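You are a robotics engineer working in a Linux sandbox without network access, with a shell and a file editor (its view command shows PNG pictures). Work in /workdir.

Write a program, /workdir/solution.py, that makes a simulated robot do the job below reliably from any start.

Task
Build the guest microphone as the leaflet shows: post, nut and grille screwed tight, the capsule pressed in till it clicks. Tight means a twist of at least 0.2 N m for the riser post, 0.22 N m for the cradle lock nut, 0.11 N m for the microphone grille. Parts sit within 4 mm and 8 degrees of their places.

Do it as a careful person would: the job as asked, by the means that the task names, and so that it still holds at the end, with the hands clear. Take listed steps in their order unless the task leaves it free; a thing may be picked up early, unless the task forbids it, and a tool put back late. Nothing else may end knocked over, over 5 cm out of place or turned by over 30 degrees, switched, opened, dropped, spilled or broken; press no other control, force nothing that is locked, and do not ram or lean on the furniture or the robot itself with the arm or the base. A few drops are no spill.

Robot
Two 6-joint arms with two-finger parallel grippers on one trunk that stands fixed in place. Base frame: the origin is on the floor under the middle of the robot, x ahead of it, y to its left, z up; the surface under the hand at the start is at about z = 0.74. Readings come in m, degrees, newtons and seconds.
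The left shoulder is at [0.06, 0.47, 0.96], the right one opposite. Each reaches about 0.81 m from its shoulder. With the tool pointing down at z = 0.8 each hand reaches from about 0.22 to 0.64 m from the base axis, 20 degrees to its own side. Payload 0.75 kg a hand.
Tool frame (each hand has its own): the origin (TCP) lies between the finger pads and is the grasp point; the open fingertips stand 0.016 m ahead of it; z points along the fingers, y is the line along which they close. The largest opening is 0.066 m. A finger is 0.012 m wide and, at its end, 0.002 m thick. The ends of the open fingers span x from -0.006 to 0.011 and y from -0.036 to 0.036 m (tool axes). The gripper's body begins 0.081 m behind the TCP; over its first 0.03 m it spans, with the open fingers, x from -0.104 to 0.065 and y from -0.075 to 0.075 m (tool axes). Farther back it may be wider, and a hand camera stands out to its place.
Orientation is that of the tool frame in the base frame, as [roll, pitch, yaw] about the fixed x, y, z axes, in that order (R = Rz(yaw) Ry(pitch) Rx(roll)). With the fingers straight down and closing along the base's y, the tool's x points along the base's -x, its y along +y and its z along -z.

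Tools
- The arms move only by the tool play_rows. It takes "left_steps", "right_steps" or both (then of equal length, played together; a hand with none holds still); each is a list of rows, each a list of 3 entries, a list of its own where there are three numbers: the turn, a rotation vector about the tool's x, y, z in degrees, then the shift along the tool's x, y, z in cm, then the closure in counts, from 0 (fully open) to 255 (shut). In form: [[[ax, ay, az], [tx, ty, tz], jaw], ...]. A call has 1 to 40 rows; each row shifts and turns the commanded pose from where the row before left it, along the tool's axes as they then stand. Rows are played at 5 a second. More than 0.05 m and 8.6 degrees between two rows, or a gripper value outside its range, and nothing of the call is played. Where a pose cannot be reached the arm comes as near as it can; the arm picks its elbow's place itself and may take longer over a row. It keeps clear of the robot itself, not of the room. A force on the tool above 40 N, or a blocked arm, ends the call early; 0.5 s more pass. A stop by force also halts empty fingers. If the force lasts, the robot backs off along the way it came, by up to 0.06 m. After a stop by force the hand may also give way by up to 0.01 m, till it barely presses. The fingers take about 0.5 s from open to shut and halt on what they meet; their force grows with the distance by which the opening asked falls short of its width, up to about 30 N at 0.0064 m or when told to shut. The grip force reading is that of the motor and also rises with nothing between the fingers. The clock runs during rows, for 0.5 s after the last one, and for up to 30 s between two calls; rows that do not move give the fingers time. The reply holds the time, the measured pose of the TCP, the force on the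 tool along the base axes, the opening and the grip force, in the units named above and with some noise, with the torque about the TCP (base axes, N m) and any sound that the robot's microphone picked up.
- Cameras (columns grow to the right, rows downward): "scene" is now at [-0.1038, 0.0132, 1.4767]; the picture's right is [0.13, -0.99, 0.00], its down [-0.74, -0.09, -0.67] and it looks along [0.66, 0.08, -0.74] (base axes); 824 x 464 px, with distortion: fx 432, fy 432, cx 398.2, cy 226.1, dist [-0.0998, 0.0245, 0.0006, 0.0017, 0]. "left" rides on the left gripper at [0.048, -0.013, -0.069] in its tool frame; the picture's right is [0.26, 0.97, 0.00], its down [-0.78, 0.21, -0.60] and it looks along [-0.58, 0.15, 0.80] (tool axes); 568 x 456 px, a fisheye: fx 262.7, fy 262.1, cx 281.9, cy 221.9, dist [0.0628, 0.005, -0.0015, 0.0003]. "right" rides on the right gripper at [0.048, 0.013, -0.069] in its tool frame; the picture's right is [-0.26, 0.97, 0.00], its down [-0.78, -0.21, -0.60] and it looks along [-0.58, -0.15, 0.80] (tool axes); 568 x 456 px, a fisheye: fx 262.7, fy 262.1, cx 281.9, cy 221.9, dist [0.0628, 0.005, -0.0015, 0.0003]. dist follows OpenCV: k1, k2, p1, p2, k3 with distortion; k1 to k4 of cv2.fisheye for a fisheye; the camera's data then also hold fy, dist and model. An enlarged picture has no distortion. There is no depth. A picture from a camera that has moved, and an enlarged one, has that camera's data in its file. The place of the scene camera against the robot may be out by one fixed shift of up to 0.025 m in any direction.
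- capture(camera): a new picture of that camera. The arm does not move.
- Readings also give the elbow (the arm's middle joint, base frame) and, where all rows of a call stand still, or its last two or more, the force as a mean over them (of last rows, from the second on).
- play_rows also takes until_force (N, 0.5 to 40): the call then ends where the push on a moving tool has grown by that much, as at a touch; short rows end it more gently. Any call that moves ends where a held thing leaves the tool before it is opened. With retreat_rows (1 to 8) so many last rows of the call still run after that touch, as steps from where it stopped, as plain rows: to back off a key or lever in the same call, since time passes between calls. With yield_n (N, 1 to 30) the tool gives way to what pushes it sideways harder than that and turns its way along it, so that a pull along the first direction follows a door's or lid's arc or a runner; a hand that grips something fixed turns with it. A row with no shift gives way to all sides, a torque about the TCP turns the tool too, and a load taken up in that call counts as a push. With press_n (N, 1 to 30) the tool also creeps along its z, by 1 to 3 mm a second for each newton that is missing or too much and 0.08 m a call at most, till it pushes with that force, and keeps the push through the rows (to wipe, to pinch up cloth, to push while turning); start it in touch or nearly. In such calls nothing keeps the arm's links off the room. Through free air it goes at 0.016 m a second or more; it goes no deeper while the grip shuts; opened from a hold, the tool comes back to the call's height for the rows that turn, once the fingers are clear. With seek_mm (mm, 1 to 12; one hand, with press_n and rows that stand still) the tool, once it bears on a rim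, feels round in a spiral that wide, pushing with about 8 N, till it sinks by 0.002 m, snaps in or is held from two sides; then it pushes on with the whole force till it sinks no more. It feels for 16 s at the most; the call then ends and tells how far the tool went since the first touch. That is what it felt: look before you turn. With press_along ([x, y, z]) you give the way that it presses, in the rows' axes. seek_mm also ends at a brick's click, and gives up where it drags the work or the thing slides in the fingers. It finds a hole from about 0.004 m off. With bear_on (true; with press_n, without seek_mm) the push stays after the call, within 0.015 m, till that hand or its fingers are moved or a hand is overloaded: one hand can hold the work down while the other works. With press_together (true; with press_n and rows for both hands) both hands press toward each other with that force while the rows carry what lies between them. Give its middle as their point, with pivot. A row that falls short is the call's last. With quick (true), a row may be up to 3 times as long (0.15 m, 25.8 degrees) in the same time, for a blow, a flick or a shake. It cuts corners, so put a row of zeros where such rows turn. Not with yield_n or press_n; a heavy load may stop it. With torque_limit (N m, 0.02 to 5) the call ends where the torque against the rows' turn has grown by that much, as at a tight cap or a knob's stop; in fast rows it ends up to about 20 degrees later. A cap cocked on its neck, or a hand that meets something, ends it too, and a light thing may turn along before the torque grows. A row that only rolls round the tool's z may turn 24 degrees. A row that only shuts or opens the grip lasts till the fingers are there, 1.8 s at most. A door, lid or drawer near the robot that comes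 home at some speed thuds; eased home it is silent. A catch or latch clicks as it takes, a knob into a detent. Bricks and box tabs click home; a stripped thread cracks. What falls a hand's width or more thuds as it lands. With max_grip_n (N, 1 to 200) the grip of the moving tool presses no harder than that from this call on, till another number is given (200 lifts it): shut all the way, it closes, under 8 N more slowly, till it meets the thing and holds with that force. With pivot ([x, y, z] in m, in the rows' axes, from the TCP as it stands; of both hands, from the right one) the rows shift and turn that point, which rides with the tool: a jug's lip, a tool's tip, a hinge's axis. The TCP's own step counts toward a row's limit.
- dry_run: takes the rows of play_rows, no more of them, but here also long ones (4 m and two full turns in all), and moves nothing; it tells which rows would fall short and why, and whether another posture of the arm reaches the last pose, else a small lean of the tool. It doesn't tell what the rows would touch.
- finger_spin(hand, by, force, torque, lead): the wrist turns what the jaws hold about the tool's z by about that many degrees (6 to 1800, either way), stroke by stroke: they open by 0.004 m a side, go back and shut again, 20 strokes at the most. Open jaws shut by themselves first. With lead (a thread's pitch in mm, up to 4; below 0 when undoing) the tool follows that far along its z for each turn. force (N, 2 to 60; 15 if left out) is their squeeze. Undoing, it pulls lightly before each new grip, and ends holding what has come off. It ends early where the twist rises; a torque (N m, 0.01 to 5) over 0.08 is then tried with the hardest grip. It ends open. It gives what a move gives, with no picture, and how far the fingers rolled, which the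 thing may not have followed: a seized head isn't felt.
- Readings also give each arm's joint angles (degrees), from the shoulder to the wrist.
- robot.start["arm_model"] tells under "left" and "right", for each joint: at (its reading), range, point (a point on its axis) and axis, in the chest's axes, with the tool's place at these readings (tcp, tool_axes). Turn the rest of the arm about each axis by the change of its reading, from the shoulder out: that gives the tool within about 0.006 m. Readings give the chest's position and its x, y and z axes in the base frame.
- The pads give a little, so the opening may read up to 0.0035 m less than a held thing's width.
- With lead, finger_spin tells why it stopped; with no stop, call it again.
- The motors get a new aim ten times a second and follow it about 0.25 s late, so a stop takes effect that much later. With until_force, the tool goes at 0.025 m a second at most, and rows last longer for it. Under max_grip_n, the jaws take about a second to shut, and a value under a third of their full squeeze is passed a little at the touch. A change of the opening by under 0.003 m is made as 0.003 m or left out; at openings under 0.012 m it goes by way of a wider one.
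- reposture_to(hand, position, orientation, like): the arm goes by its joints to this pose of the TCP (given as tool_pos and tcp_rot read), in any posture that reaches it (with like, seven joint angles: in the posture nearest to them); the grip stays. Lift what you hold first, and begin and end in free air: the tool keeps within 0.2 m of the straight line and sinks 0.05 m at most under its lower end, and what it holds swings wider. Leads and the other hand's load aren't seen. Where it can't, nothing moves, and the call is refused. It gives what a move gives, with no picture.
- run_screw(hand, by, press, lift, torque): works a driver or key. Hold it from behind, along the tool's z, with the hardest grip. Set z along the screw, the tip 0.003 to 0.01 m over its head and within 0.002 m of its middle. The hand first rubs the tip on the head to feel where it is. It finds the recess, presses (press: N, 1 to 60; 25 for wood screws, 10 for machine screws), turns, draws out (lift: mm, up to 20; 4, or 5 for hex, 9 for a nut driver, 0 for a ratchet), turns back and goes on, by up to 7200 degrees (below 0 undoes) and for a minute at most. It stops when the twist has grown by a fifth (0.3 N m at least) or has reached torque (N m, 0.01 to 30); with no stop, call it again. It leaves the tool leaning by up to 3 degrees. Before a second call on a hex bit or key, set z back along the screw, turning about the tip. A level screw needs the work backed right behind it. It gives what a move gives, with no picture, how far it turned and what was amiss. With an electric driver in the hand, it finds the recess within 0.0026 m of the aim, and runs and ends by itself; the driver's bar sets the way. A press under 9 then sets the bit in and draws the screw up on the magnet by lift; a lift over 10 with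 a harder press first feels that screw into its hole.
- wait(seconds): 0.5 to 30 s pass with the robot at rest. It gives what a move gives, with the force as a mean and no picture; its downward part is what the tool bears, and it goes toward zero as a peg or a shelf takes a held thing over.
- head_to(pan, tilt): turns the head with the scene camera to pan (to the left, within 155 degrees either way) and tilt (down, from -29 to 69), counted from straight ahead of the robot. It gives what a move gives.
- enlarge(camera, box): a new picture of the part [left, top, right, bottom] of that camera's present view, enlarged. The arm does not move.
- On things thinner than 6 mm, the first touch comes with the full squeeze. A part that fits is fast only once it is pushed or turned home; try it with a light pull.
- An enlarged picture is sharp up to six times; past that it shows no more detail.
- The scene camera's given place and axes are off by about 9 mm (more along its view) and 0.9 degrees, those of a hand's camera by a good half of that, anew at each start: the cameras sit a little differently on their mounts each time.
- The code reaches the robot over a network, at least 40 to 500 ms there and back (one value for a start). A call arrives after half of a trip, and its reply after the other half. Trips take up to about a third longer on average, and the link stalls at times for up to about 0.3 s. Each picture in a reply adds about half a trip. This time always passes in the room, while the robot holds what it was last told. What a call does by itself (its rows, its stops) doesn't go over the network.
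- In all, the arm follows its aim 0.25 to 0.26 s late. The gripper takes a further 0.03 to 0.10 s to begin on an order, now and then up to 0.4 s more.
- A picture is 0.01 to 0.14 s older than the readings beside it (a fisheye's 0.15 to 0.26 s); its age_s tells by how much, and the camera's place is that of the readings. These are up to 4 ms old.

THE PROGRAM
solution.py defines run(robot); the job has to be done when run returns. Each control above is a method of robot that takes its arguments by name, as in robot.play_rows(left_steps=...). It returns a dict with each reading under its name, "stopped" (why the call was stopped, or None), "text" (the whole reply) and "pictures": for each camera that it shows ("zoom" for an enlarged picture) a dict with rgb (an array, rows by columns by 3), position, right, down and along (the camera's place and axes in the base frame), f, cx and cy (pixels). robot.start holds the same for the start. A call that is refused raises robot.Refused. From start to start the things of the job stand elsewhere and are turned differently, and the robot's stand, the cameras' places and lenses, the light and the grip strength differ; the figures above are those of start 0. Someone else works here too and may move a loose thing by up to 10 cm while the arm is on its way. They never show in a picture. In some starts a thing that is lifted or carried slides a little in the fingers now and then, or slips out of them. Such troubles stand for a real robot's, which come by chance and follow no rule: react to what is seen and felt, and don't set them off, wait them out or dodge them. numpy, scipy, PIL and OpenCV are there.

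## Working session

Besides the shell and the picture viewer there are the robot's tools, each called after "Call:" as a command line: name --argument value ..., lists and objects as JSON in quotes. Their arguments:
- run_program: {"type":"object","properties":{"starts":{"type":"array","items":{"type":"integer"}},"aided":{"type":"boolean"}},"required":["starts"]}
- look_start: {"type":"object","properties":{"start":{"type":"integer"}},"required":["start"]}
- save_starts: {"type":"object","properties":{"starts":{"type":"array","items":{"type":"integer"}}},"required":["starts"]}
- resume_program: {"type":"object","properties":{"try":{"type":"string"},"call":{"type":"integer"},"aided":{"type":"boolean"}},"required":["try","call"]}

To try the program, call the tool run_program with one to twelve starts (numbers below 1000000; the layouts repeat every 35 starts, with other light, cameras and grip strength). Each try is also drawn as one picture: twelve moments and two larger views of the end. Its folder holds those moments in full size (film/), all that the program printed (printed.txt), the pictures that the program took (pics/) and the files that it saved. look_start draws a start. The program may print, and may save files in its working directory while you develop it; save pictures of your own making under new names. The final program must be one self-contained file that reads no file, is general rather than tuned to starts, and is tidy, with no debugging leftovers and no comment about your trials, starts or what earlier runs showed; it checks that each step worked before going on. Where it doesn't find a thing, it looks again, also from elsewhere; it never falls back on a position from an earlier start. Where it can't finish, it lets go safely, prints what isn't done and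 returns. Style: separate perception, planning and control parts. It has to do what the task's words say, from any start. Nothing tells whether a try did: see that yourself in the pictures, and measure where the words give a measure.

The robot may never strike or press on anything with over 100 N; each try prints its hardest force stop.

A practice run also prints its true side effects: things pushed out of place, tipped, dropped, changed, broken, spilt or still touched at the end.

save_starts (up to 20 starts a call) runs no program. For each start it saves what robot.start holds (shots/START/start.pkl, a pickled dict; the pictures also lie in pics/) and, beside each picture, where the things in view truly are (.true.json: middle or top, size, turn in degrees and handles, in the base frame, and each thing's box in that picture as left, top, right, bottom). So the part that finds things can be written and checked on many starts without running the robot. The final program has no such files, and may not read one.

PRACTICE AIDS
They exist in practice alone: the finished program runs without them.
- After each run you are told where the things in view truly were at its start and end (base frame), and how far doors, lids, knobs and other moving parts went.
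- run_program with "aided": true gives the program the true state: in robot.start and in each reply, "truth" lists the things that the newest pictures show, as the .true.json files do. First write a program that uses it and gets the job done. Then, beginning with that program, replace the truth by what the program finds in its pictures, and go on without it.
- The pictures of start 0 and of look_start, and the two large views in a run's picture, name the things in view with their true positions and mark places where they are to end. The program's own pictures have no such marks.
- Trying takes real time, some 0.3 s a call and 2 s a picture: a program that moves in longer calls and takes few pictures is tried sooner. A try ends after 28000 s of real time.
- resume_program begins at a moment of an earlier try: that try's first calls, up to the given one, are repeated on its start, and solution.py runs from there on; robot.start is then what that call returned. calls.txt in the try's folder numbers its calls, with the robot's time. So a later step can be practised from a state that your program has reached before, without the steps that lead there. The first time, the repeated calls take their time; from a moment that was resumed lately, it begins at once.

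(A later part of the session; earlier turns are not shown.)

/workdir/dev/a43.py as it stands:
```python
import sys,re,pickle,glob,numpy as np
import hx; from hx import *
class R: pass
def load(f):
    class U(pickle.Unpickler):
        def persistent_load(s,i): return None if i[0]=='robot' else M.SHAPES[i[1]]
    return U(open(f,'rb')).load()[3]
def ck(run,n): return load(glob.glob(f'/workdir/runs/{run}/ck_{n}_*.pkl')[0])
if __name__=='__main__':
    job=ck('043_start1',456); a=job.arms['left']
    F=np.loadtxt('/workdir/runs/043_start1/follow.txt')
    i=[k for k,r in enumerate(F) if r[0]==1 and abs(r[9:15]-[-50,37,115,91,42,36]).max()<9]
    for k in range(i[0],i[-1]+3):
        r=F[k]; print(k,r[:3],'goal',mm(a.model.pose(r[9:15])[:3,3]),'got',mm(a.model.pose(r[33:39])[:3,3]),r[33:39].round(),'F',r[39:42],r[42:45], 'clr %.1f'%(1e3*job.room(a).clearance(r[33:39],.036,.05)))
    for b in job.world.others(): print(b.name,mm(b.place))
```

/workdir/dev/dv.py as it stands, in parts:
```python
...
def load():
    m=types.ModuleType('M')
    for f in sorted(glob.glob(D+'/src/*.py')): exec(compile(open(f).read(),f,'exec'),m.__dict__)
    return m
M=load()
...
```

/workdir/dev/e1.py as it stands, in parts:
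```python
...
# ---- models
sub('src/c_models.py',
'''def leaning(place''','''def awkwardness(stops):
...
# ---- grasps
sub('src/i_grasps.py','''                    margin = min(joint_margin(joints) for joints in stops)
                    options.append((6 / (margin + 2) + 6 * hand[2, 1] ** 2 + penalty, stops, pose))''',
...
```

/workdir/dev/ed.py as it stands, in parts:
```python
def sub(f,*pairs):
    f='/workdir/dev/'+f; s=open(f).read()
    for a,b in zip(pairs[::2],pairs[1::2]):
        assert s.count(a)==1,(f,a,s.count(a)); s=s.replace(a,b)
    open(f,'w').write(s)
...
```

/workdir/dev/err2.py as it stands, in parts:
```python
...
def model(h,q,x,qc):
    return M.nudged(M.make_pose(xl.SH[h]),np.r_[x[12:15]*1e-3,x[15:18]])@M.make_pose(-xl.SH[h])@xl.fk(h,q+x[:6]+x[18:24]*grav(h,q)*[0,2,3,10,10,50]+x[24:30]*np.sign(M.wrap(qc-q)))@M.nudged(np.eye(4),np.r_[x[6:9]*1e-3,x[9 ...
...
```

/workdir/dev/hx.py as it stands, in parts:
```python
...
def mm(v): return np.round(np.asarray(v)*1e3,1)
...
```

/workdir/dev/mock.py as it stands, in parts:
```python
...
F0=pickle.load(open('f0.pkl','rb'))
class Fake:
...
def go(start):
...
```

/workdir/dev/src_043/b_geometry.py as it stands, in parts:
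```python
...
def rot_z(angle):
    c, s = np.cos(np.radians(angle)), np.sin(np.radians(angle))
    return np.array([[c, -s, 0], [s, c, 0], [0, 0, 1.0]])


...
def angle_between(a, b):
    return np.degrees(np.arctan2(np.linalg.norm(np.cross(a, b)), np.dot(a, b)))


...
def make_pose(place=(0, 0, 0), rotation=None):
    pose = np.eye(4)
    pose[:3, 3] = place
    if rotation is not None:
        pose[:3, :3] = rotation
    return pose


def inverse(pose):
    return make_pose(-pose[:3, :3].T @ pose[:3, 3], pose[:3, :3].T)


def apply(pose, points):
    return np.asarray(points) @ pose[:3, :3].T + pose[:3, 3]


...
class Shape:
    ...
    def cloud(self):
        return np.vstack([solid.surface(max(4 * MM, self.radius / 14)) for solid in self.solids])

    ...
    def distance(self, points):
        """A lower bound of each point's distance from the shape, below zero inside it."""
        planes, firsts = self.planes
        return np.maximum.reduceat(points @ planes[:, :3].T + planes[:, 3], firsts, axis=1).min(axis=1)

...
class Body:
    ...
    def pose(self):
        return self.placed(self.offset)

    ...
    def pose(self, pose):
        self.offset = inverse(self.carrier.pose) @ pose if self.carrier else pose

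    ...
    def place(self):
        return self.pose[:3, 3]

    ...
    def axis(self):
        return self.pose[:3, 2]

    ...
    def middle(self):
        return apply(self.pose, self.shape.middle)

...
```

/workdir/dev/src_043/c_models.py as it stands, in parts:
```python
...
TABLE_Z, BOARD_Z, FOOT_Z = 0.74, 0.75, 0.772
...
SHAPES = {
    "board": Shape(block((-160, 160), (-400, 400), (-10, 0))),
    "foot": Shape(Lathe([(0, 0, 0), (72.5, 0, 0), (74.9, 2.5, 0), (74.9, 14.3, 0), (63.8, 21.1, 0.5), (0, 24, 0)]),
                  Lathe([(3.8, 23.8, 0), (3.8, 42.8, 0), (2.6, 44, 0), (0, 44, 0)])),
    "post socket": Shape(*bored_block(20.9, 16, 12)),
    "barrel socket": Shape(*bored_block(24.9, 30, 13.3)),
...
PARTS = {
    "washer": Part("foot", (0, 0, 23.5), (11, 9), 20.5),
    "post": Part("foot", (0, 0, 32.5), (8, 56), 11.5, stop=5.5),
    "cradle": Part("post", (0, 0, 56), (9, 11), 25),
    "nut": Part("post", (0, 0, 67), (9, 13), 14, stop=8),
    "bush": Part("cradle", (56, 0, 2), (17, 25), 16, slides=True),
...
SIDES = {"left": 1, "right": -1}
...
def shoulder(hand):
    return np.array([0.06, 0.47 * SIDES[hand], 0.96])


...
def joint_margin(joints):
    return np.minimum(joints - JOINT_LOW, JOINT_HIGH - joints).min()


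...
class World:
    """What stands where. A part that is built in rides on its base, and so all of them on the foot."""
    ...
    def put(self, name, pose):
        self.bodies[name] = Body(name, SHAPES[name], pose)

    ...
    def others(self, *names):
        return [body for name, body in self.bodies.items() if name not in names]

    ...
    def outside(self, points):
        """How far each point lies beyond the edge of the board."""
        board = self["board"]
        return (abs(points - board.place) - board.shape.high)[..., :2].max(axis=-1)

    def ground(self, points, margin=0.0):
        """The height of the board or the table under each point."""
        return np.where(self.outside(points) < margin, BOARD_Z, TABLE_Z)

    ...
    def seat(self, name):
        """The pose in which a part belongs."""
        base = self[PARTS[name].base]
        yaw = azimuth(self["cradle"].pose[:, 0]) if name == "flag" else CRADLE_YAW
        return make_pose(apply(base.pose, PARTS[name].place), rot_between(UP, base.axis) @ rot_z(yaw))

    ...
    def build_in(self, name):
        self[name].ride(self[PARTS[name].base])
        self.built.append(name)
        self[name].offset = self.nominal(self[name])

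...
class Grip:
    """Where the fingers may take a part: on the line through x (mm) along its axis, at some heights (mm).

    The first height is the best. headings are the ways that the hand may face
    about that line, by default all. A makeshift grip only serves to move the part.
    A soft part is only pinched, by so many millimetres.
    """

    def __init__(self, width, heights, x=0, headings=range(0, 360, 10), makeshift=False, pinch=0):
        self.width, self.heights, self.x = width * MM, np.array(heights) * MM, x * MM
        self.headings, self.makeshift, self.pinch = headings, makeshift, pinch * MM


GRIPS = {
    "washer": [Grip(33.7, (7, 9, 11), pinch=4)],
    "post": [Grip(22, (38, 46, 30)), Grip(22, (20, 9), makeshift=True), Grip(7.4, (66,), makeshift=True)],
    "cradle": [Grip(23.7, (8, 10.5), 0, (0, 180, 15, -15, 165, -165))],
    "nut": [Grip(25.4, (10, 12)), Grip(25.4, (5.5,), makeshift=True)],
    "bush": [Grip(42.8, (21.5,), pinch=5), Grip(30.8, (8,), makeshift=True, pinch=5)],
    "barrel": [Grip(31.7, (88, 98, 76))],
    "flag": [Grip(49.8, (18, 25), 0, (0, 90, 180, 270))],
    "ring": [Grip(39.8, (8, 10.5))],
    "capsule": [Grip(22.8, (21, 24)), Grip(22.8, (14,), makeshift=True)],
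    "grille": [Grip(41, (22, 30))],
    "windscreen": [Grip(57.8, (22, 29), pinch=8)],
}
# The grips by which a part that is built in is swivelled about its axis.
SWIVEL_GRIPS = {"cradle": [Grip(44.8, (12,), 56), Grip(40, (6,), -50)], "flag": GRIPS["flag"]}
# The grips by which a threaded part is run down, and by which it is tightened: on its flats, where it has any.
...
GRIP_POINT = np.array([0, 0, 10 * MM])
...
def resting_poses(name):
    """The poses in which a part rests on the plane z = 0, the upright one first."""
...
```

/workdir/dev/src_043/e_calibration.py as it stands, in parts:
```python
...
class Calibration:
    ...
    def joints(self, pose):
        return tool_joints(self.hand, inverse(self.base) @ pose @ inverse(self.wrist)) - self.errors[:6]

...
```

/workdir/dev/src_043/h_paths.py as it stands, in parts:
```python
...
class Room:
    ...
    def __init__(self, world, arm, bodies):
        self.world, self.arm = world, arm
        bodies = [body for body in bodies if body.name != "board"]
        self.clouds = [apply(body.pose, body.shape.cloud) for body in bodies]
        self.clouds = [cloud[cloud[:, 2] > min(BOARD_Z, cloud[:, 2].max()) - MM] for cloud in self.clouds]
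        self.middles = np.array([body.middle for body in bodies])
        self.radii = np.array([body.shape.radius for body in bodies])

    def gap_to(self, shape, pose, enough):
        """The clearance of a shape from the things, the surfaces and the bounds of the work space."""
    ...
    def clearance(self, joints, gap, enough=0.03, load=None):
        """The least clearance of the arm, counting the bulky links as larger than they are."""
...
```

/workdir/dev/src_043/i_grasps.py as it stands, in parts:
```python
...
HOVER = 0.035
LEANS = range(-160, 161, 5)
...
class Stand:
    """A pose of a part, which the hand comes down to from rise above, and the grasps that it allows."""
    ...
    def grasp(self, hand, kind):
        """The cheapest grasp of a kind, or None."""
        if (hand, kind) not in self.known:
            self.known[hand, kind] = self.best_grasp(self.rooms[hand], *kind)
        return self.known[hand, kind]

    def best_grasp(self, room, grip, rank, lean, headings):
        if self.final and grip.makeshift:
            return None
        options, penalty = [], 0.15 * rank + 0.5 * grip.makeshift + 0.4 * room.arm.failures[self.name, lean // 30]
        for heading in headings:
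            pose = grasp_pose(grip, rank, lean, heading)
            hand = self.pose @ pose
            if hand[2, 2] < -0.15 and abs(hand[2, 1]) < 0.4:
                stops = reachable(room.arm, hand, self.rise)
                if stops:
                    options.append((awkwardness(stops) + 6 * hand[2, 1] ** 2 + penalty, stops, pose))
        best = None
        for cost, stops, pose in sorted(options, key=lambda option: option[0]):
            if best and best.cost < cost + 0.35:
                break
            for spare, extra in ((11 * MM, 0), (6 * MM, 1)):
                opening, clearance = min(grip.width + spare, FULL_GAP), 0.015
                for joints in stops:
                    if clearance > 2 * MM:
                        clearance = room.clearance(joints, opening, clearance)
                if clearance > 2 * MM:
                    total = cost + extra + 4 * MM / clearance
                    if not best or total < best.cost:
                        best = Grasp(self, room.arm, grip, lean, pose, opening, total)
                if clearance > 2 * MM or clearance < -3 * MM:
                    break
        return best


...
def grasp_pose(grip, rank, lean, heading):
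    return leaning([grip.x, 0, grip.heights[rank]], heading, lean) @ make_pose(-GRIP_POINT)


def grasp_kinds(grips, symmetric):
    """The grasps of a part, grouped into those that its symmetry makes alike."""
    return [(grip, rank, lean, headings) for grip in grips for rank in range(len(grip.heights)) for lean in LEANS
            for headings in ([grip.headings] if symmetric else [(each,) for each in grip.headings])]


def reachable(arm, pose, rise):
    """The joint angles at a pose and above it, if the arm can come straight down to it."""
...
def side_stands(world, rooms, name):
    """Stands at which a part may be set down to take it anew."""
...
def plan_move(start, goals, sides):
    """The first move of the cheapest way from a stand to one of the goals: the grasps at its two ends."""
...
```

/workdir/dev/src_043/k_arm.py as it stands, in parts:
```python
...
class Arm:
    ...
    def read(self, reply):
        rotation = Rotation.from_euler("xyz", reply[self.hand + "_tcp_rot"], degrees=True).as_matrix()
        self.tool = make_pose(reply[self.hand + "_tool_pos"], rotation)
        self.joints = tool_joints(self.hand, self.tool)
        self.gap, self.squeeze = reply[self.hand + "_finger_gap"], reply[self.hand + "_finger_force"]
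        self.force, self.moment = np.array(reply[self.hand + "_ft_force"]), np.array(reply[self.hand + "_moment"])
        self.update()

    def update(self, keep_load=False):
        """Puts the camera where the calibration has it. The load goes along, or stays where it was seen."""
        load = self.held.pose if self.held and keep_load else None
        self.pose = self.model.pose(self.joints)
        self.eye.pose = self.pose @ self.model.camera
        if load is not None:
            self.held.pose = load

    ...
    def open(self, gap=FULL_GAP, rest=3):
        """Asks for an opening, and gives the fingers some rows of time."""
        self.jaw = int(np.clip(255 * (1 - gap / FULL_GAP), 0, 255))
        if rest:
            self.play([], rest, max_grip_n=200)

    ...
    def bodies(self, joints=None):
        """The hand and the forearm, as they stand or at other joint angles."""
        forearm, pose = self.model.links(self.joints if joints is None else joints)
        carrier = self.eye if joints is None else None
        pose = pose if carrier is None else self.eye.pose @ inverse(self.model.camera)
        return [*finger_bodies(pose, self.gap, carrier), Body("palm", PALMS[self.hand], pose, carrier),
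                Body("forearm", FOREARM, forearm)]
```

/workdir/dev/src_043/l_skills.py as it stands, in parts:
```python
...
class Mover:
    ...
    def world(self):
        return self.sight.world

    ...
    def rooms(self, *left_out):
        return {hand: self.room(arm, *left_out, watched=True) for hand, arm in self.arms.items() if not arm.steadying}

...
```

```bash
cd /workdir/dev; export OPENBLAS_NUM_THREADS=1; cat > b43.py <<'EOF'
from a43 import *
job=ck('043_start11',803); W=job.world
for b in W.others(): print(b.name,mm(b.place),mm(b.axis)/1000)
name='capsule'
def scan():
    st=Stand(job.rooms(),name,W[name].pose,HOVER)
    kinds=grasp_kinds(GRIPS[name],True)
    for h in SIDES:
        g=[st.grasp(h,k) for k in kinds]; g=[x for x in g if x]
        print(h,len(g),[(x.lean,round(x.cost,1),mm(apply(x.pose,GRIP_POINT))[2]) for x in g][:30])
scan()
room=job.rooms()['right']; out=[]
for grip,rank,lean,hs in grasp_kinds(GRIPS[name],True):
    for h in hs:
        hand=W[name].pose@grasp_pose(grip,rank,lean,h)
        if hand[2,2]<-.15 and abs(hand[2,1])<.4:
            j=room.arm.model.joints(hand); s=reachable(room.arm,hand,HOVER)
            out.append((joint_margin(j),s is not None,grip.heights[rank],lean,h,j.round(),room.clearance(j,.029)*1e3))
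out.sort(key=lambda o:-o[0])
for o in out[:14]: print(o)
EOF
python b43.py; grep -n -i "capsule" ../runs/043_start11/dbg.txt | head -5
```

```text
board [409.1  11.3 750. ] [0. 0. 1.]
post socket [479.1 231.3 750. ] [0. 0. 1.]
barrel socket [ 479.1 -208.7  750. ] [0. 0. 1.]
capsule socket [ 339.1 -318.7  750. ] [0. 0. 1.]
foot [445.   13.9 750. ] [0. 0. 1.]
flag [444.2 -41.2 873. ] [0. 0. 1.]
bush [443.5 -41.5 840.5] [0. 0. 1.]
washer [445.   13.9 773.5] [0. 0. 1.]
ring [444.2 -41.6 905.1] [ 0. -0.  1.]
cradle [445.   13.9 838.6] [0. 0. 1.]
barrel [444.1 -41.5 811.1] [ 0. -0.  1.]
capsule [623.6 -72.3 751.4] [-0.62  0.78  0.  ]
windscreen [449.4 167.6 750. ] [-0.  0.  1.]
grille [ 394.4 -325.7  750. ] [ 0. -0.  1.]
nut [445.   13.9 849.5] [0. 0. 1.]
post [445.   13.9 782.5] [0. 0. 1.]
left 0 []
right 0 []
(np.float64(-9.089821590045998), False, np.float64(0.021), -110, 270, array([34., 80., 11., 16., 89., 84.]), np.float64(-1.833029596192194))
(np.float64(-9.089821590045998), False, np.float64(0.021), -105, 260, array([35., 80., 11., 12., 79., 83.]), np.float64(-4.935376555884442))
(np.float64(-9.089821590045998), False, np.float64(0.021), -105, 270, array([35., 79., 11., 11., 89., 86.]), np.float64(-2.365904503743467))
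(np.float64(-9.089821590045998), False, np.float64(0.021), -105, 280, array([35., 80., 11., 11., 98., 88.]), np.float64(-4.177507831698181))
(np.float64(-9.089821590045998), False, np.float64(0.021), -100, 260, array([37., 79., 11.,  7., 78., 85.]), np.float64(-5.009665671959319))
(np.float64(-9.089821590045998), False, np.float64(0.021), -100, 270, array([37., 79., 11.,  6., 88., 87.]), np.float64(-2.615850560375778))
(np.float64(-9.089821590045998), False, np.float64(0.021), -100, 280, array([37., 79., 11.,  6., 98., 89.]), np.float64(-4.588962822181854))
(np.float64(-9.089821590045998), False, np.float64(0.021), -100, 290, array([ 37.,  80.,  11.,   6., 107.,  90.]), np.float64(-4.745123333642688))
(np.float64(-9.089821590045998), False, np.float64(0.021), -95, 260, array([38., 79., 11.,  2., 78., 88.]), np.float64(-4.8769776752404805))
(np.float64(-9.089821590045998), False, np.float64(0.021), -95, 270, array([38., 79., 11.,  1., 88., 88.]), np.float64(-2.594253147801652))
(np.float64(-9.089821590045998), False, np.float64(0.021), -95, 280, array([38., 79., 11.,  1., 98., 89.]), np.float64(-4.673725950199382))
(np.float64(-9.089821590045998), False, np.float64(0.021), -95, 290, array([ 38.,  80.,  11.,   1., 107.,  90.]), np.float64(-4.911298165425183))
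(np.float64(-9.089821590045998), False, np.float64(0.021), -90, 250, array([40., 80., 11., -4., 67., 90.]), np.float64(-0.7625061817952625))
(np.float64(-9.089821590045998), False, np.float64(0.021), -90, 260, array([40., 79., 11., -4., 78., 90.]), np.float64(-5.045264040569321))
1:survey foot flag bush washer ring cradle barrel capsule windscreen grille nut post cpu27
154:move capsule [803 t1641]
156: !! Trouble no grasp of the capsule is free
157:>> Trying again: no grasp of the capsule is free.
160:  survey capsule missing
```

```bash
cd /workdir/dev; cat mock.py; cat ed.py; ls
```

```text
"""kinematic mock: exercises the code paths and the planners"""
import sys,pickle,time,traceback,numpy as np
import dv
from dv import M
globals().update({k:v for k,v in M.__dict__.items() if not k.startswith('__')})
np.set_printoptions(precision=2,suppress=True,linewidth=200)
F0=pickle.load(open('f0.pkl','rb'))
class Fake:
    class Refused(Exception): pass
    def __init__(s):
        s.pose={h:tool_pose(h,tool_joints(h,leaning([0.30,0.42*SIDES[h],1.07],0,0))) for h in SIDES}; s.gap={h:.066 for h in SIDES}; s.t=0; s.n=0; s.width=0; s.start=s.reply(); s.text=''
    def reply(s):
        r=dict(text=getattr(s,'text',''),stopped=None)
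        for h,p in s.pose.items(): r.update({h+'_tool_pos':p[:3,3],h+'_tcp_rot':Rotation.from_matrix(p[:3,:3]).as_euler('xyz',degrees=True),h+'_finger_gap':s.gap[h],h+'_finger_force':0,h+'_ft_force':[0,0,0],h+'_moment':[0,0,0]})
        return r
    def play_rows(s,**k):
        s.n+=1
        for h in SIDES:
            for v,t,j in k.get(h+'_steps',()):
                assert np.linalg.norm(v)<8.6 and np.linalg.norm(t)<5
                s.pose[h]=s.pose[h]@make_pose(np.array(t)/100,rot_vec(v)); s.gap[h]=max(.066*(1-j/255),s.width if k.get('max_grip_n',200)<200 else min(s.gap[h],s.width)); s.t+=.2
        s.t+=.8; return s.reply()
M.Arm.PLAY=np.zeros(6)
def brief(x): return f'{x.arm.hand[0]}{x.lean}/{angle_between((x.stand.pose@x.pose)[:3,2],-UP):.0f}c{x.cost:.1f}'
def go(start):
    R=Fake(); J=Job(R); log=[]
    T=pickle.load(open(f'/workdir/runs/031_start{start}/data.pkl','rb'))['truth']
    W=J.sight.world=World(np.r_[T['board']['centre'][:2],.75]); W.put('foot',make_pose(np.r_[T['foot']['centre'][:2],.75]))
    for n in PARTS: W.put(n,[x[2] for x in F0[n] if x[0]==start][0])
    J.prepare=lambda:None; J.sight.locate=lambda a:None; J.sight.examine=lambda *a,**k:.8; J.review=lambda:None
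    def wrapm(name,pre=None,post=None):
        f=getattr(J,name)
        def g(*a,**k):
            if pre: pre(*a)
            r=f(*a,**k)
            if post: post(r,*a)
            return r
        setattr(J,name,g)
    def w(x): R.width=x
    wrapm('grasp',lambda g:(w(g.grip.width*(not g.grip.pinch)),log.append(g.stand.name+':'+brief(g))),lambda r,g: r or log.append('NOGRASP'))
    wrapm('insert',lambda g,goal:log.append('>'+brief(g))); wrapm('set_down',lambda g:log.append(f'>side{g.stand.pose[2,2]:.0f}'+brief(g)))
    wrapm('hold_barrel',lambda:w(.0244))
    def meas(a,n): W[n].pose=W.on_seat(n,max(J.height(n)-.0012,0))
    wrapm('measure',None,lambda r,a,n:meas(a,n))
    wrapm('take_orbit',lambda n,g,*a:w(g.width),lambda o,n,g,*a:log.append(f'orb{o.arm.hand[0]}{o.lean}/{o.span:.0f}e{min(j[2] for j in o.arc(J.on_axis(n,g.heights[0]),o.first,o.last)):.0f}'))
    J.tug=lambda *a,f=J.tug:(f(*a)[0],True,False)
    M.Arm.torque=lambda a,p:-R.n*.05*a.steadying; M.Arm.twist=lambda a,p:.3
    def tight(n,*a,f=J.tighten):
        f(n,*a)
        if n=='nut' and not hasattr(J,'once'): J.once=1; W['cradle'].pose=turned(W['cradle'].pose,rot_z(-25),W['cradle'].place)
    J.tighten=tight
    wrapm('take_to_swivel',None,lambda r,*a:log.append('sw'+brief(r[0])))
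    def bi(n,f=W.build_in):
        f(n)
        if n=='cradle': W[n].pose=turned(W[n].pose,rot_z(-12),W[n].place)
        if n=='grille': W['flag'].pose=turned(W['flag'].pose,rot_z(20),W['flag'].place)
        log.append('\n ')
    W.build_in=bi
    ph=J.press_home
    def press_home(n):
        if PARTS[n].slides: W[n].pose=W.on_seat(n,.008)
        ph(n)
    J.press_home=press_home
    t=time.process_time()
    try: J.assemble(); J.stand_down()
    except Exception: log.append(traceback.format_exc()[-250:])
    print('==',start,f'sim {R.t:.0f} calls {R.n} cpu {time.process_time()-t:.0f}\n ',' '.join(log).replace('\n  ','| '),flush=True)
for s in sys.argv[1:]: go(int(s))
def sub(f,*pairs):
    f='/workdir/dev/'+f; s=open(f).read()
    for a,b in zip(pairs[::2],pairs[1::2]):
        assert s.count(a)==1,(f,a,s.count(a)); s=s.replace(a,b)
    open(f,'w').write(s)
def cut(f,a,b,new):
    """replace from a up to (not including) b"""
    f='/workdir/dev/'+f; s=open(f).read(); assert s.count(a)==1,(f,a,s.count(a)); i=s.index(a); j=s.index(b,i+1) if b else len(s)
    open(f,'w').write(s[:i]+new+s[j:])
P.json
__pycache__
a43.py
b43.py
ba0.py
ba1.py
ba_005_start1.pkl
ba_005_start19.pkl
ba_005_start4.pkl
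ba_006_start1.pkl
ba_006_start18.pkl
ba_006_start2.pkl
dv.py
e1.py
ed.py
err.pkl
err.py
err2.py
ex.py
f0.pkl
f0.py
f1.py
f2.py
hx.py
log
mock.py
o1
o2
see
shapes0.py
show1.py
src
src_042
src_043
src_old
t1.py
t10.py
t2.py
t3.py
t4.py
t5.py
t6.py
t7.py
t8.py
t9.py
t_cap.py
t_cl.py
t_hold.py
v
wrapper.py
xl.py
```

```bash
cd /workdir/dev; export OPENBLAS_NUM_THREADS=1; cat > e2.py <<'EOF'
from ed import *
sub('src/c_models.py',
'''    The first height is the best. headings are the ways that the hand may face
    about that line, by default all. A makeshift grip only serves to move the part.
    A soft part is only pinched, by so many millimetres.
    """

    def __init__(self, width, heights, x=0, headings=range(0, 360, 10), makeshift=False, pinch=0):
        self.width, self.heights, self.x = width * MM, np.array(heights) * MM, x * MM
        self.headings, self.makeshift, self.pinch = headings, makeshift, pinch * MM
''','''    The first height is the best. headings are the ways that the hand may face
    about that line, by default all. A makeshift grip only serves to move the part;
    so does an endwise one, which closes along the axis. A soft part is only
    pinched, by so many millimetres.
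    """

    def __init__(self, width, heights, x=0, headings=range(0, 360, 10), makeshift=False, pinch=0, endwise=False):
        self.width, self.heights, self.x = width * MM, np.array(heights) * MM, x * MM
        self.headings, self.makeshift, self.pinch, self.endwise = headings, makeshift or endwise, pinch * MM, endwise
''',
'''    "washer": [Grip(33.7, (7, 9, 11), pinch=4)],''','''    "washer": [Grip(33.7, (7, 9, 11), pinch=4), Grip(9, (4.5,), pinch=4, endwise=True)],''',
'''Grip(25.4, (5.5,), makeshift=True)],''','''Grip(25.4, (5.5,), makeshift=True), Grip(13, (6.5,), endwise=True)],''',
'''Grip(30.8, (8,), makeshift=True, pinch=5)],''','''Grip(30.8, (8,), makeshift=True, pinch=5),
             Grip(25, (12.5,), pinch=4, endwise=True)],''',
'''(0, 90, 180, 270))],
    "ring": [Grip(39.8, (8, 10.5))],''','''(0, 90, 180, 270)), Grip(32, (16,), endwise=True)],
    "ring": [Grip(39.8, (8, 10.5)), Grip(11, (5.5,), endwise=True)],''',
'''Grip(22.8, (14,), makeshift=True)],
    "grille": [Grip(41, (22, 30))],
    "windscreen": [Grip(57.8, (22, 29), pinch=8)],''','''Grip(22.8, (14,), makeshift=True), Grip(29, (14.5,), endwise=True)],
    "grille": [Grip(41, (22, 30)), Grip(47, (23.5,), endwise=True)],
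    "windscreen": [Grip(57.8, (22, 29), pinch=8), Grip(51, (25.5,), pinch=8, endwise=True)],''',
'"flag": GRIPS["flag"]}','"flag": GRIPS["flag"][:1]}')
sub('src/i_grasps.py','heading, lean) @ make_pose(-GRIP_POINT)','heading, lean, 90 * grip.endwise) @ make_pose(-GRIP_POINT)',
'''for rank in range(len(grip.heights)) for lean in LEANS
''','''for rank in range(len(grip.heights))
            for lean in ((90, -90) if grip.endwise else LEANS)
''','0.5 * grip.makeshift + 0.4 *','0.5 * grip.makeshift + grip.endwise + 0.4 *')
sub('src/h_paths.py','''        self.clouds = [cloud[cloud[:, 2] > min(BOARD_Z, cloud[:, 2].max()) - MM] for cloud in self.clouds]
        self.middles = np.array([body.middle for body in bodies])
        self.radii = np.array([body.shape.radius for body in bodies])
''','''        self.clouds = [cloud[cloud[:, 2] > min(BOARD_Z, cloud[:, 2].max()) - MM] for cloud in self.clouds]
        self.clouds += np.array_split(world.edge() - 1.5 * MM * UP, 16)
        self.middles = np.array([(cloud.min(axis=0) + cloud.max(axis=0)) / 2 for cloud in self.clouds])
        self.radii = np.array([np.linalg.norm(np.ptp(cloud, axis=0)) / 2 for cloud in self.clouds])
''')
sub('src/c_models.py','''    def ground(self, points, margin=0.0):''','''    def edge(self):
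        """Points all round the edge of the board's top."""
        corners = self["board"].place + self["board"].shape.high * [[1, 1, 0], [-1, 1, 0], [-1, -1, 0], [1, -1, 0]]
        return np.vstack([np.linspace(corners[k - 1], corners[k], 100) for k in range(4)])

    def ground(self, points, margin=0.0):''')
EOF
python e2.py; cat > cov.py <<'EOF'
"""coverage of the planner on random poses"""
import sys,pickle,time,numpy as np
import dv
from dv import M
globals().update({k:v for k,v in M.__dict__.items() if not k.startswith('__')})
np.set_printoptions(precision=2,suppress=True,linewidth=200)
src=open('mock.py').read(); exec(src[src.index('F0='):src.index('def go(')])
def scene(start,name):
    J=Job(Fake()); T=pickle.load(open(f'/workdir/runs/031_start{start}/data.pkl','rb'))['truth']
    W=J.sight.world=World(np.r_[T['board']['centre'][:2],.75]); W.put('foot',make_pose(np.r_[T['foot']['centre'][:2],.75]))
    for n in PARTS: W.put(n,[x[2] for x in F0[n] if x[0]==start][0])
    for n in PARTS:
        if n==name: break
        W[n].pose=W.seat(n); W.build_in(n)
    return J
STARTS=sorted({x[0] for x in F0['post']})
def sample(name,seed):
    r=np.random.default_rng(seed); J=scene(r.choice(STARTS),name); W=J.world
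    rests=resting_poses(name); k=r.integers(len(rests))
    while True:
        at=np.array([r.uniform(max(.27,W['board'].place[0]-.19),min(.70,W['board'].place[0]+.22)),W['board'].place[1]+r.uniform(-.43,.43),0]); 
        if abs(W.outside(at))<.012: continue
        at[2]=W.ground(at); pose=make_pose(at,rot_z(r.uniform(0,360)))@rests[k]; c=apply(pose,SHAPES[name].cloud)
        if (c[:,2]-W.ground(c)).min()>-.001 and all(o.shape.distance(apply(inverse(o.pose),c)).min()>.004 for o in W.others('board',name)): break
    W.put(name,pose); return J,k
def plan(J,name):
    rooms=J.rooms(name); W=J.world
    start=Stand(J.rooms(),name,W[name].pose,HOVER); seat=Stand(rooms,name,W.seat(name),PARTS[name].clear+.012,final=True)
    if not any(start.grasp(h,k) for h in SIDES for k in grasp_kinds(GRIPS[name],name!='cradle')): return 'nograsp'
    return plan_move(start,[seat],side_stands(W,rooms,name)) or 'noplan'
if __name__=='__main__':
  for name in sys.argv[2:]:
    out=[]; t=time.time(); ok=end=0; N=int(sys.argv[1])
    for seed in range(N):
        J,k=sample(name,seed); g=plan(J,name); b=J.world[name]
        if isinstance(g,str):
            near=min((o.shape.distance(apply(inverse(o.pose),apply(b.pose,b.shape.cloud))).min(),o.name) for o in J.world.others('board',name))
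            out.append(f'  s{seed} {g} tilt{angle_between(b.axis,UP):.0f} {b.middle[:2]} d{min(np.linalg.norm((b.middle-shoulder(h))[:2]) for h in SIDES):.2f} out{J.world.outside(b.middle)*1e3:.0f} {near[1]} {near[0]*1e3:.0f}')
        else: ok+=1; end+=g[0].grip.endwise
    print(name,f'{ok}/{N} endwise {end} {time.time()-t:.0f}s',*out,sep='\n',flush=True)
EOF
(timeout 560 python cov.py 24 capsule post nut washer ring > v/c1.txt 2>&1 &  timeout 560 python cov.py 24 windscreen grille bush flag barrel cradle > v/c2.txt 2>&1; wait); cat v/c1.txt v/c2.txt
```

```text
capsule
23/24 endwise 1 109s
  s18 nograsp tilt90 [0.67 0.04] d0.75 out48 foot 86
post
23/24 endwise 0 155s
  s18 nograsp tilt90 [0.67 0.04] d0.75 out48 foot 68
nut
22/24 endwise 1 121s
  s8 nograsp tilt0 [ 0.7  -0.12] d0.72 out20 barrel socket 73
  s23 noplan tilt180 [ 0.54 -0.28] d0.51 out-81 grille 16
washer
22/24 endwise 2 111s
  s8 nograsp tilt0 [ 0.7  -0.12] d0.72 out20 barrel socket 69
  s18 nograsp tilt0 [0.67 0.04] d0.75 out48 foot 87
windscreen
22/24 endwise 0 62s
  s8 nograsp tilt90 [ 0.65 -0.06] d0.72 out-24 foot 29
  s18 nograsp tilt90 [0.67 0.04] d0.75 out48 foot 75
grille
22/24 endwise 0 51s
  s8 nograsp tilt90 [ 0.65 -0.06] d0.72 out-24 foot 30
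  s18 nograsp tilt90 [0.67 0.04] d0.75 out48 foot 78
bush
14/24 endwise 0 70s
  s4 noplan tilt180 [0.47 0.29] d0.44 out-111 post socket 77
  s8 nograsp tilt0 [ 0.7  -0.12] d0.72 out20 barrel socket 64
  s9 noplan tilt180 [0.37 0.07] d0.51 out-120 foot 20
  s10 noplan tilt180 [0.36 0.27] d0.36 out-55 post socket 133
  s14 noplan tilt180 [0.42 0.26] d0.42 out-118 windscreen 49
  s15 noplan tilt180 [ 0.61 -0.15] d0.64 out-16 barrel socket 42
  s17 noplan tilt180 [ 0.41 -0.06] d0.53 out-51 flag 56
  s18 nograsp tilt69 [0.67 0.04] d0.75 out48 foot 82
  s21 noplan tilt180 [ 0.68 -0.26] d0.65 out57 barrel socket 101
  s23 noplan tilt180 [ 0.54 -0.28] d0.51 out-81 grille 7
flag
22/24 endwise 2 13s
  s8 nograsp tilt0 [ 0.65 -0.06] d0.72 out-24 foot 28
  s18 nograsp tilt0 [0.67 0.04] d0.75 out48 foot 70
barrel
22/24 endwise 0 83s
  s7 nograsp tilt90 [0.64 0.22] d0.63 out18 windscreen 12
  s18 nograsp tilt90 [0.67 0.04] d0.75 out48 foot 46
cradle
5/24 endwise 0 19s
  s0 nograsp tilt90 [0.66 0.26] d0.64 out33 bush 35
  s1 nograsp tilt90 [ 0.62 -0.32] d0.58 out42 grille 59
  s4 noplan tilt180 [0.47 0.29] d0.44 out-111 post socket 57
  s5 noplan tilt180 [0.34 0.46] d0.28 out29 bush 186
  s6 nograsp tilt90 [0.39 0.14] d0.47 out-135 foot 24
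  s7 nograsp tilt90 [0.4  0.31] d0.38 out-79 nut 35
  s9 noplan tilt180 [ 0.61 -0.42] d0.55 out30 grille 40
  s10 noplan tilt180 [0.36 0.27] d0.36 out-55 nut 49
  s11 nograsp tilt0 [0.48 0.17] d0.51 out-145 foot 5
  s13 nograsp tilt180 [ 0.38 -0.38] d0.33 out-36 capsule socket 5
  s14 noplan tilt180 [0.42 0.26] d0.42 out-118 windscreen 23
  s15 noplan tilt180 [ 0.61 -0.15] d0.64 out-16 barrel socket 24
  s16 nograsp tilt90 [ 0.45 -0.36] d0.41 out-51 capsule socket 18
  s17 noplan tilt180 [0.39 0.08] d0.50 out-30 flag 11
  s18 nograsp tilt90 [0.64 0.37] d0.59 out14 bush 30
  s19 nograsp tilt90 [0.4  0.17] d0.45 out-97 post socket 39
  s21 nograsp tilt180 [ 0.68 -0.26] d0.65 out57 barrel socket 68
  s22 nograsp tilt90 [ 0.47 -0.16] d0.51 out-154 barrel 23
  s23 noplan tilt180 [ 0.45 -0.09] d0.54 out-140 capsule 7
```

```bash
cd /workdir/dev; export OPENBLAS_NUM_THREADS=1; cat > cov2.py <<'EOF'
from cov import *
def anyg(J,name):
    st=Stand(J.rooms(),name,J.world[name].pose,HOVER)
    return any(st.grasp(h,k) for h in SIDES for k in grasp_kinds(GRIPS[name],name!='cradle'))
if sys.argv[1]=='a':
  for name in ('windscreen','grille','flag','capsule','ring','barrel'):
    res=[]
    for seed in range(100,124):
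        r=np.random.default_rng(seed); J=scene(r.choice(STARTS),name); W=J.world; rests=resting_poses(name)
        while True:
            at=np.array([r.uniform(.56,.67),W['board'].place[1]+r.uniform(-.16,.16),0]); at[2]=W.ground(at); k=r.integers(len(rests))*(r.random()<.5 or name=='capsule')
            pose=make_pose(at,rot_z(r.uniform(0,360)))@rests[k]; c=apply(pose,SHAPES[name].cloud)
            if abs(W.outside(at))>.012 and (c[:,2]-W.ground(c)).min()>-.001 and all(o.shape.distance(apply(inverse(o.pose),c)).min()>.01 for o in W.others('board',name)): break
        W.put(name,pose); a=anyg(J,name); b=a
        if not a:
            for n in W.built: W.bodies.pop(n)
            W.built=[]; b=anyg(J,name)
        d=min(np.linalg.norm((at-shoulder(h))[:2]) for h in SIDES)
        if not a: res.append(f'{"early" if b else "never"}{d:.2f}')
    print(name,24-len(res),sorted(res),flush=True)
else:
  for s in STARTS:
    out=[]
    for n in PARTS:
        J=scene(s,n); b=J.world[n]; d=min(np.linalg.norm((b.middle-shoulder(h))[:2]) for h in SIDES)
        if not anyg(J,n): out.append(f'NO:{n}{d:.2f}')
        elif d>.63: out.append(f'{n}{d:.2f}')
    print(s,*out,flush=True)
EOF
(timeout 560 python cov2.py a > v/c1.txt 2>&1 &  timeout 560 python cov2.py b > v/c2.txt 2>&1; wait); cat v/c1.txt v/c2.txt
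```

```text
windscreen 20 ['never0.65', 'never0.69', 'never0.72', 'never0.74']
grille 22 ['never0.72', 'never0.75']
flag 15 ['early0.63', 'early0.70', 'early0.70', 'early0.71', 'early0.71', 'never0.68', 'never0.70', 'never0.73', 'never0.73']
capsule 22 ['early0.67', 'never0.75']
ring 20 ['early0.66', 'early0.70', 'early0.71', 'never0.75']
barrel 24 []
0
3 flag0.67 capsule0.71
4
5 barrel0.69
6
7
10
13 ring0.67
14
16 bush0.69
19 capsule0.66 grille0.65
36 windscreen0.68
```

```bash
cd /workdir; ls runs/043_start4/pics | awk -F_ '$1>=1180 && $1<=1215' | grep png | sort -n | tr '\n' ' '; python3 - <<'EOF'
import glob,cv2,numpy as np,re
fs=sorted([f for f in glob.glob('/workdir/runs/043_start4/pics/*.png') if 1189<=int(f.split('/')[-1].split('_')[0])<=1212],key=lambda f:int(f.split('/')[-1].split('_')[0]))
ims=[]
for f in fs[:16]:
    im=cv2.resize(cv2.imread(f),(400,320)); cv2.putText(im,f.split('/')[-1][:-4],(5,20),0,.6,(0,255,255),2); ims.append(im)
while len(ims)%4: ims.append(ims[0]*0)
cv2.imwrite('/workdir/dev/v/a.png',np.vstack([np.hstack(ims[i:i+4]) for i in range(0,len(ims),4)]))
EOF
```

```text
1187_right.png 1189_left.png 1190_zoom.png 1204_left.png 1205_zoom.png 1215_left.png 
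```

View /workdir/dev/v/a.png

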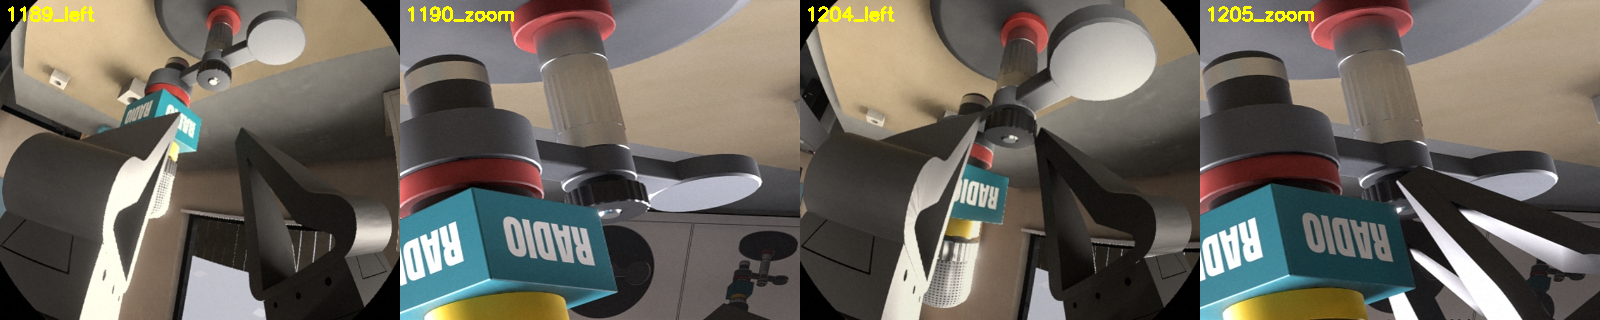

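```bash
cd /workdir; ls runs/043_start4/pics | grep png | sort -n | awk -F_ '$1>=1215' | head -60| tr '\n' ' '; python3 - <<'EOF'
import glob,cv2,numpy as np,re
fs=sorted([f for f in glob.glob('/workdir/runs/043_start4/pics/*.png') if 1246<=int(f.split('/')[-1].split('_')[0]) ],key=lambda f:int(f.split('/')[-1].split('_')[0]))
fs=[f for f in fs if 'left' in f][3:15]
ims=[]
for f in fs[:12]:
    im=cv2.resize(cv2.imread(f),(380,305)); cv2.putText(im,f.split('/')[-1][:-4],(5,20),0,.6,(0,255,255),2); ims.append(im)
while len(ims)%4: ims.append(ims[0]*0)
cv2.imwrite('/workdir/dev/v/a.png',np.vstack([np.hstack(ims[i:i+4]) for i in range(0,len(ims),4)]))
EOF
```

```text
1215_left.png 1216_right.png 1217_zoom.png 1219_right.png 1220_zoom.png 1233_right.png 1234_zoom.png 1236_right.png 1238_left.png 1250_zoom.png 1251_zoom.png 1252_zoom.png 1254_left.png 1256_right.png 1257_left.png 1258_zoom.png 1259_left.png 1260_right.png 1263_zoom.png 1264_zoom.png 1265_zoom.png 1267_left.png 1269_left.png 1271_left.png 1273_left.png 1275_left.png 1277_left.png 1280_right.png 1282_left.png 1283_zoom.png 1286_zoom.png 1287_zoom.png 1288_zoom.png 1290_left.png 1292_right.png 1293_left.png 1294_zoom.png 1295_left.png 1296_right.png 1299_zoom.png 1300_zoom.png 1301_zoom.png 1303_left.png 1305_left.png 1307_left.png 1309_left.png 1311_left.png 1313_left.png 1315_right.png 1317_left.png 1318_zoom.png 1321_zoom.png 1322_zoom.png 1323_zoom.png 1325_left.png 1327_right.png 1328_left.png 1329_zoom.png 1330_left.png 1331_right.png 
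```

View /workdir/dev/v/a.png

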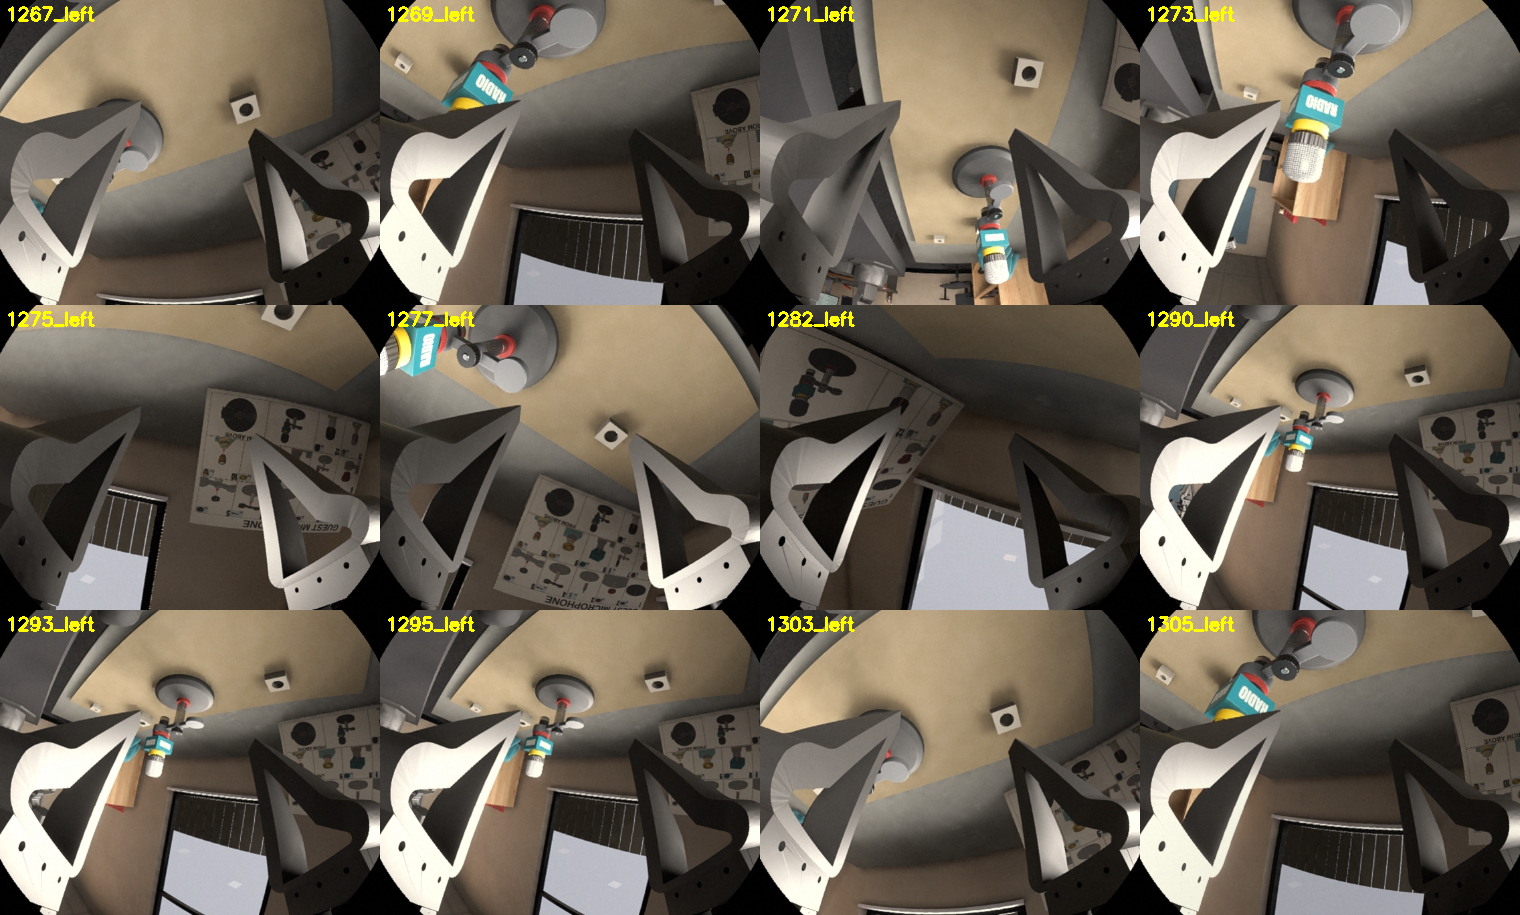

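```bash
cd /workdir; for n in windscreen bush washer; do echo == $n; for d in runs/042_start* runs/043_start*; do grep -A8 "insert <[a-z]* $n" $d/dbg.txt | grep -m1 "examine.* $n" | awk '{printf "%s %s %s|", $4,$(NF-2),$(NF-1)}'; done; echo; done; grep -h "^ *pressed" runs/043_start*/dbg.txt | grep -c . ; grep -h "^ *press " runs/043_start*/dbg.txt | awk '{print $2}' | sort | uniq -c; grep -h "^ *pressed" runs/043_start*/dbg.txt | grep capsule | grep -oE "F[0-9]+ foot" | tr '\n' ' '; grep -A1 -h "heard: snap" runs/043_start*/dbg.txt | grep -c .; for d in runs/043_start*; do grep -A4 "heard: snap" $d/dbg.txt | grep -m1 examine | awk '{printf "%s %s %s %s|", $4,$(NF-3),$(NF-2),$(NF-1)}'; done
```

```text
== windscreen
0.56 h45.7 t0.5|0.57 h40.5 t1.1|0.51 h48.3 t1.6|0.60 h47.4 t0.1|0.62 h44.8 t0.8|0.61 h46.6 t4.6|0.56 h38.4 t0.7|0.68 h38.7 t0.4|0.61 h48.8 t1.9|0.29 h29.1 t7.7|0.59 h49.8 t0.8|0.56 h48.8 t2.2|0.51 h47.0 t0.8|0.30 h34.2 t5.4|
== bush
0.67 h25.8 t0.3|0.73 h27.4 t2.4|0.67 h26.7 t0.7|0.67 h16.3 t2.1|0.71 h23.9 t2.6|0.66 h26.4 t2.5|0.70 h24.1 t0.8|0.70 h27.9 t1.4|0.69 h27.4 t2.1|0.64 h27.7 t3.4|0.67 h23.8 t0.4|0.69 h24.7 t0.2|0.66 h29.0 t2.5|0.73 h23.4 t2.2|0.73 h16.2 t2.9|0.69 h20.8 t2.7|
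== washer
0.83 h30.0 t1.5|0.78 h28.5 t1.1|0.76 h27.1 t3.6|0.85 h29.6 t1.8|0.76 h30.8 t3.7|0.86 h30.5 t0.5|0.86 h30.6 t0.9|0.93 h27.2 t0.6|0.72 h29.0 t3.4|0.89 h32.6 t1.1|0.87 h32.5 t1.1|0.76 h28.6 t1.7|0.85 h32.3 t1.3|0.86 h32.4 t0.9|0.85 h30.7 t0.7|0.74 h33.1 t2.8|0.77 h30.2 t2.4|0.73 h27.5 t3.6|0.73 h25.4 t3.2|
22
      6 bush
     13 capsule
      2 washer
      1 windscreen
F16 foot F16 foot F15 foot F30 foot F32 foot F15 foot F21 foot F17 foot F15 foot F16 foot F20 foot F18 foot F16 foot 32
0.68 s0.2 h0.4 t0.3|0.68 s0.2 h0.1 t2.4|0.72 s2.2 h-0.5 t7.2|0.72 h0.1 t2.3 y0.0|0.69 s0.6 h0.3 t0.4|0.73 s0.7 h0.1 t3.0|0.76 s0.3 h0.2 t1.9|0.79 s0.2 h0.0 t2.3|0.72 s0.5 h0.3 t1.0|0.71 s0.3 h0.3 t1.1|0.75 h0.1 t2.7 y0.0|
```

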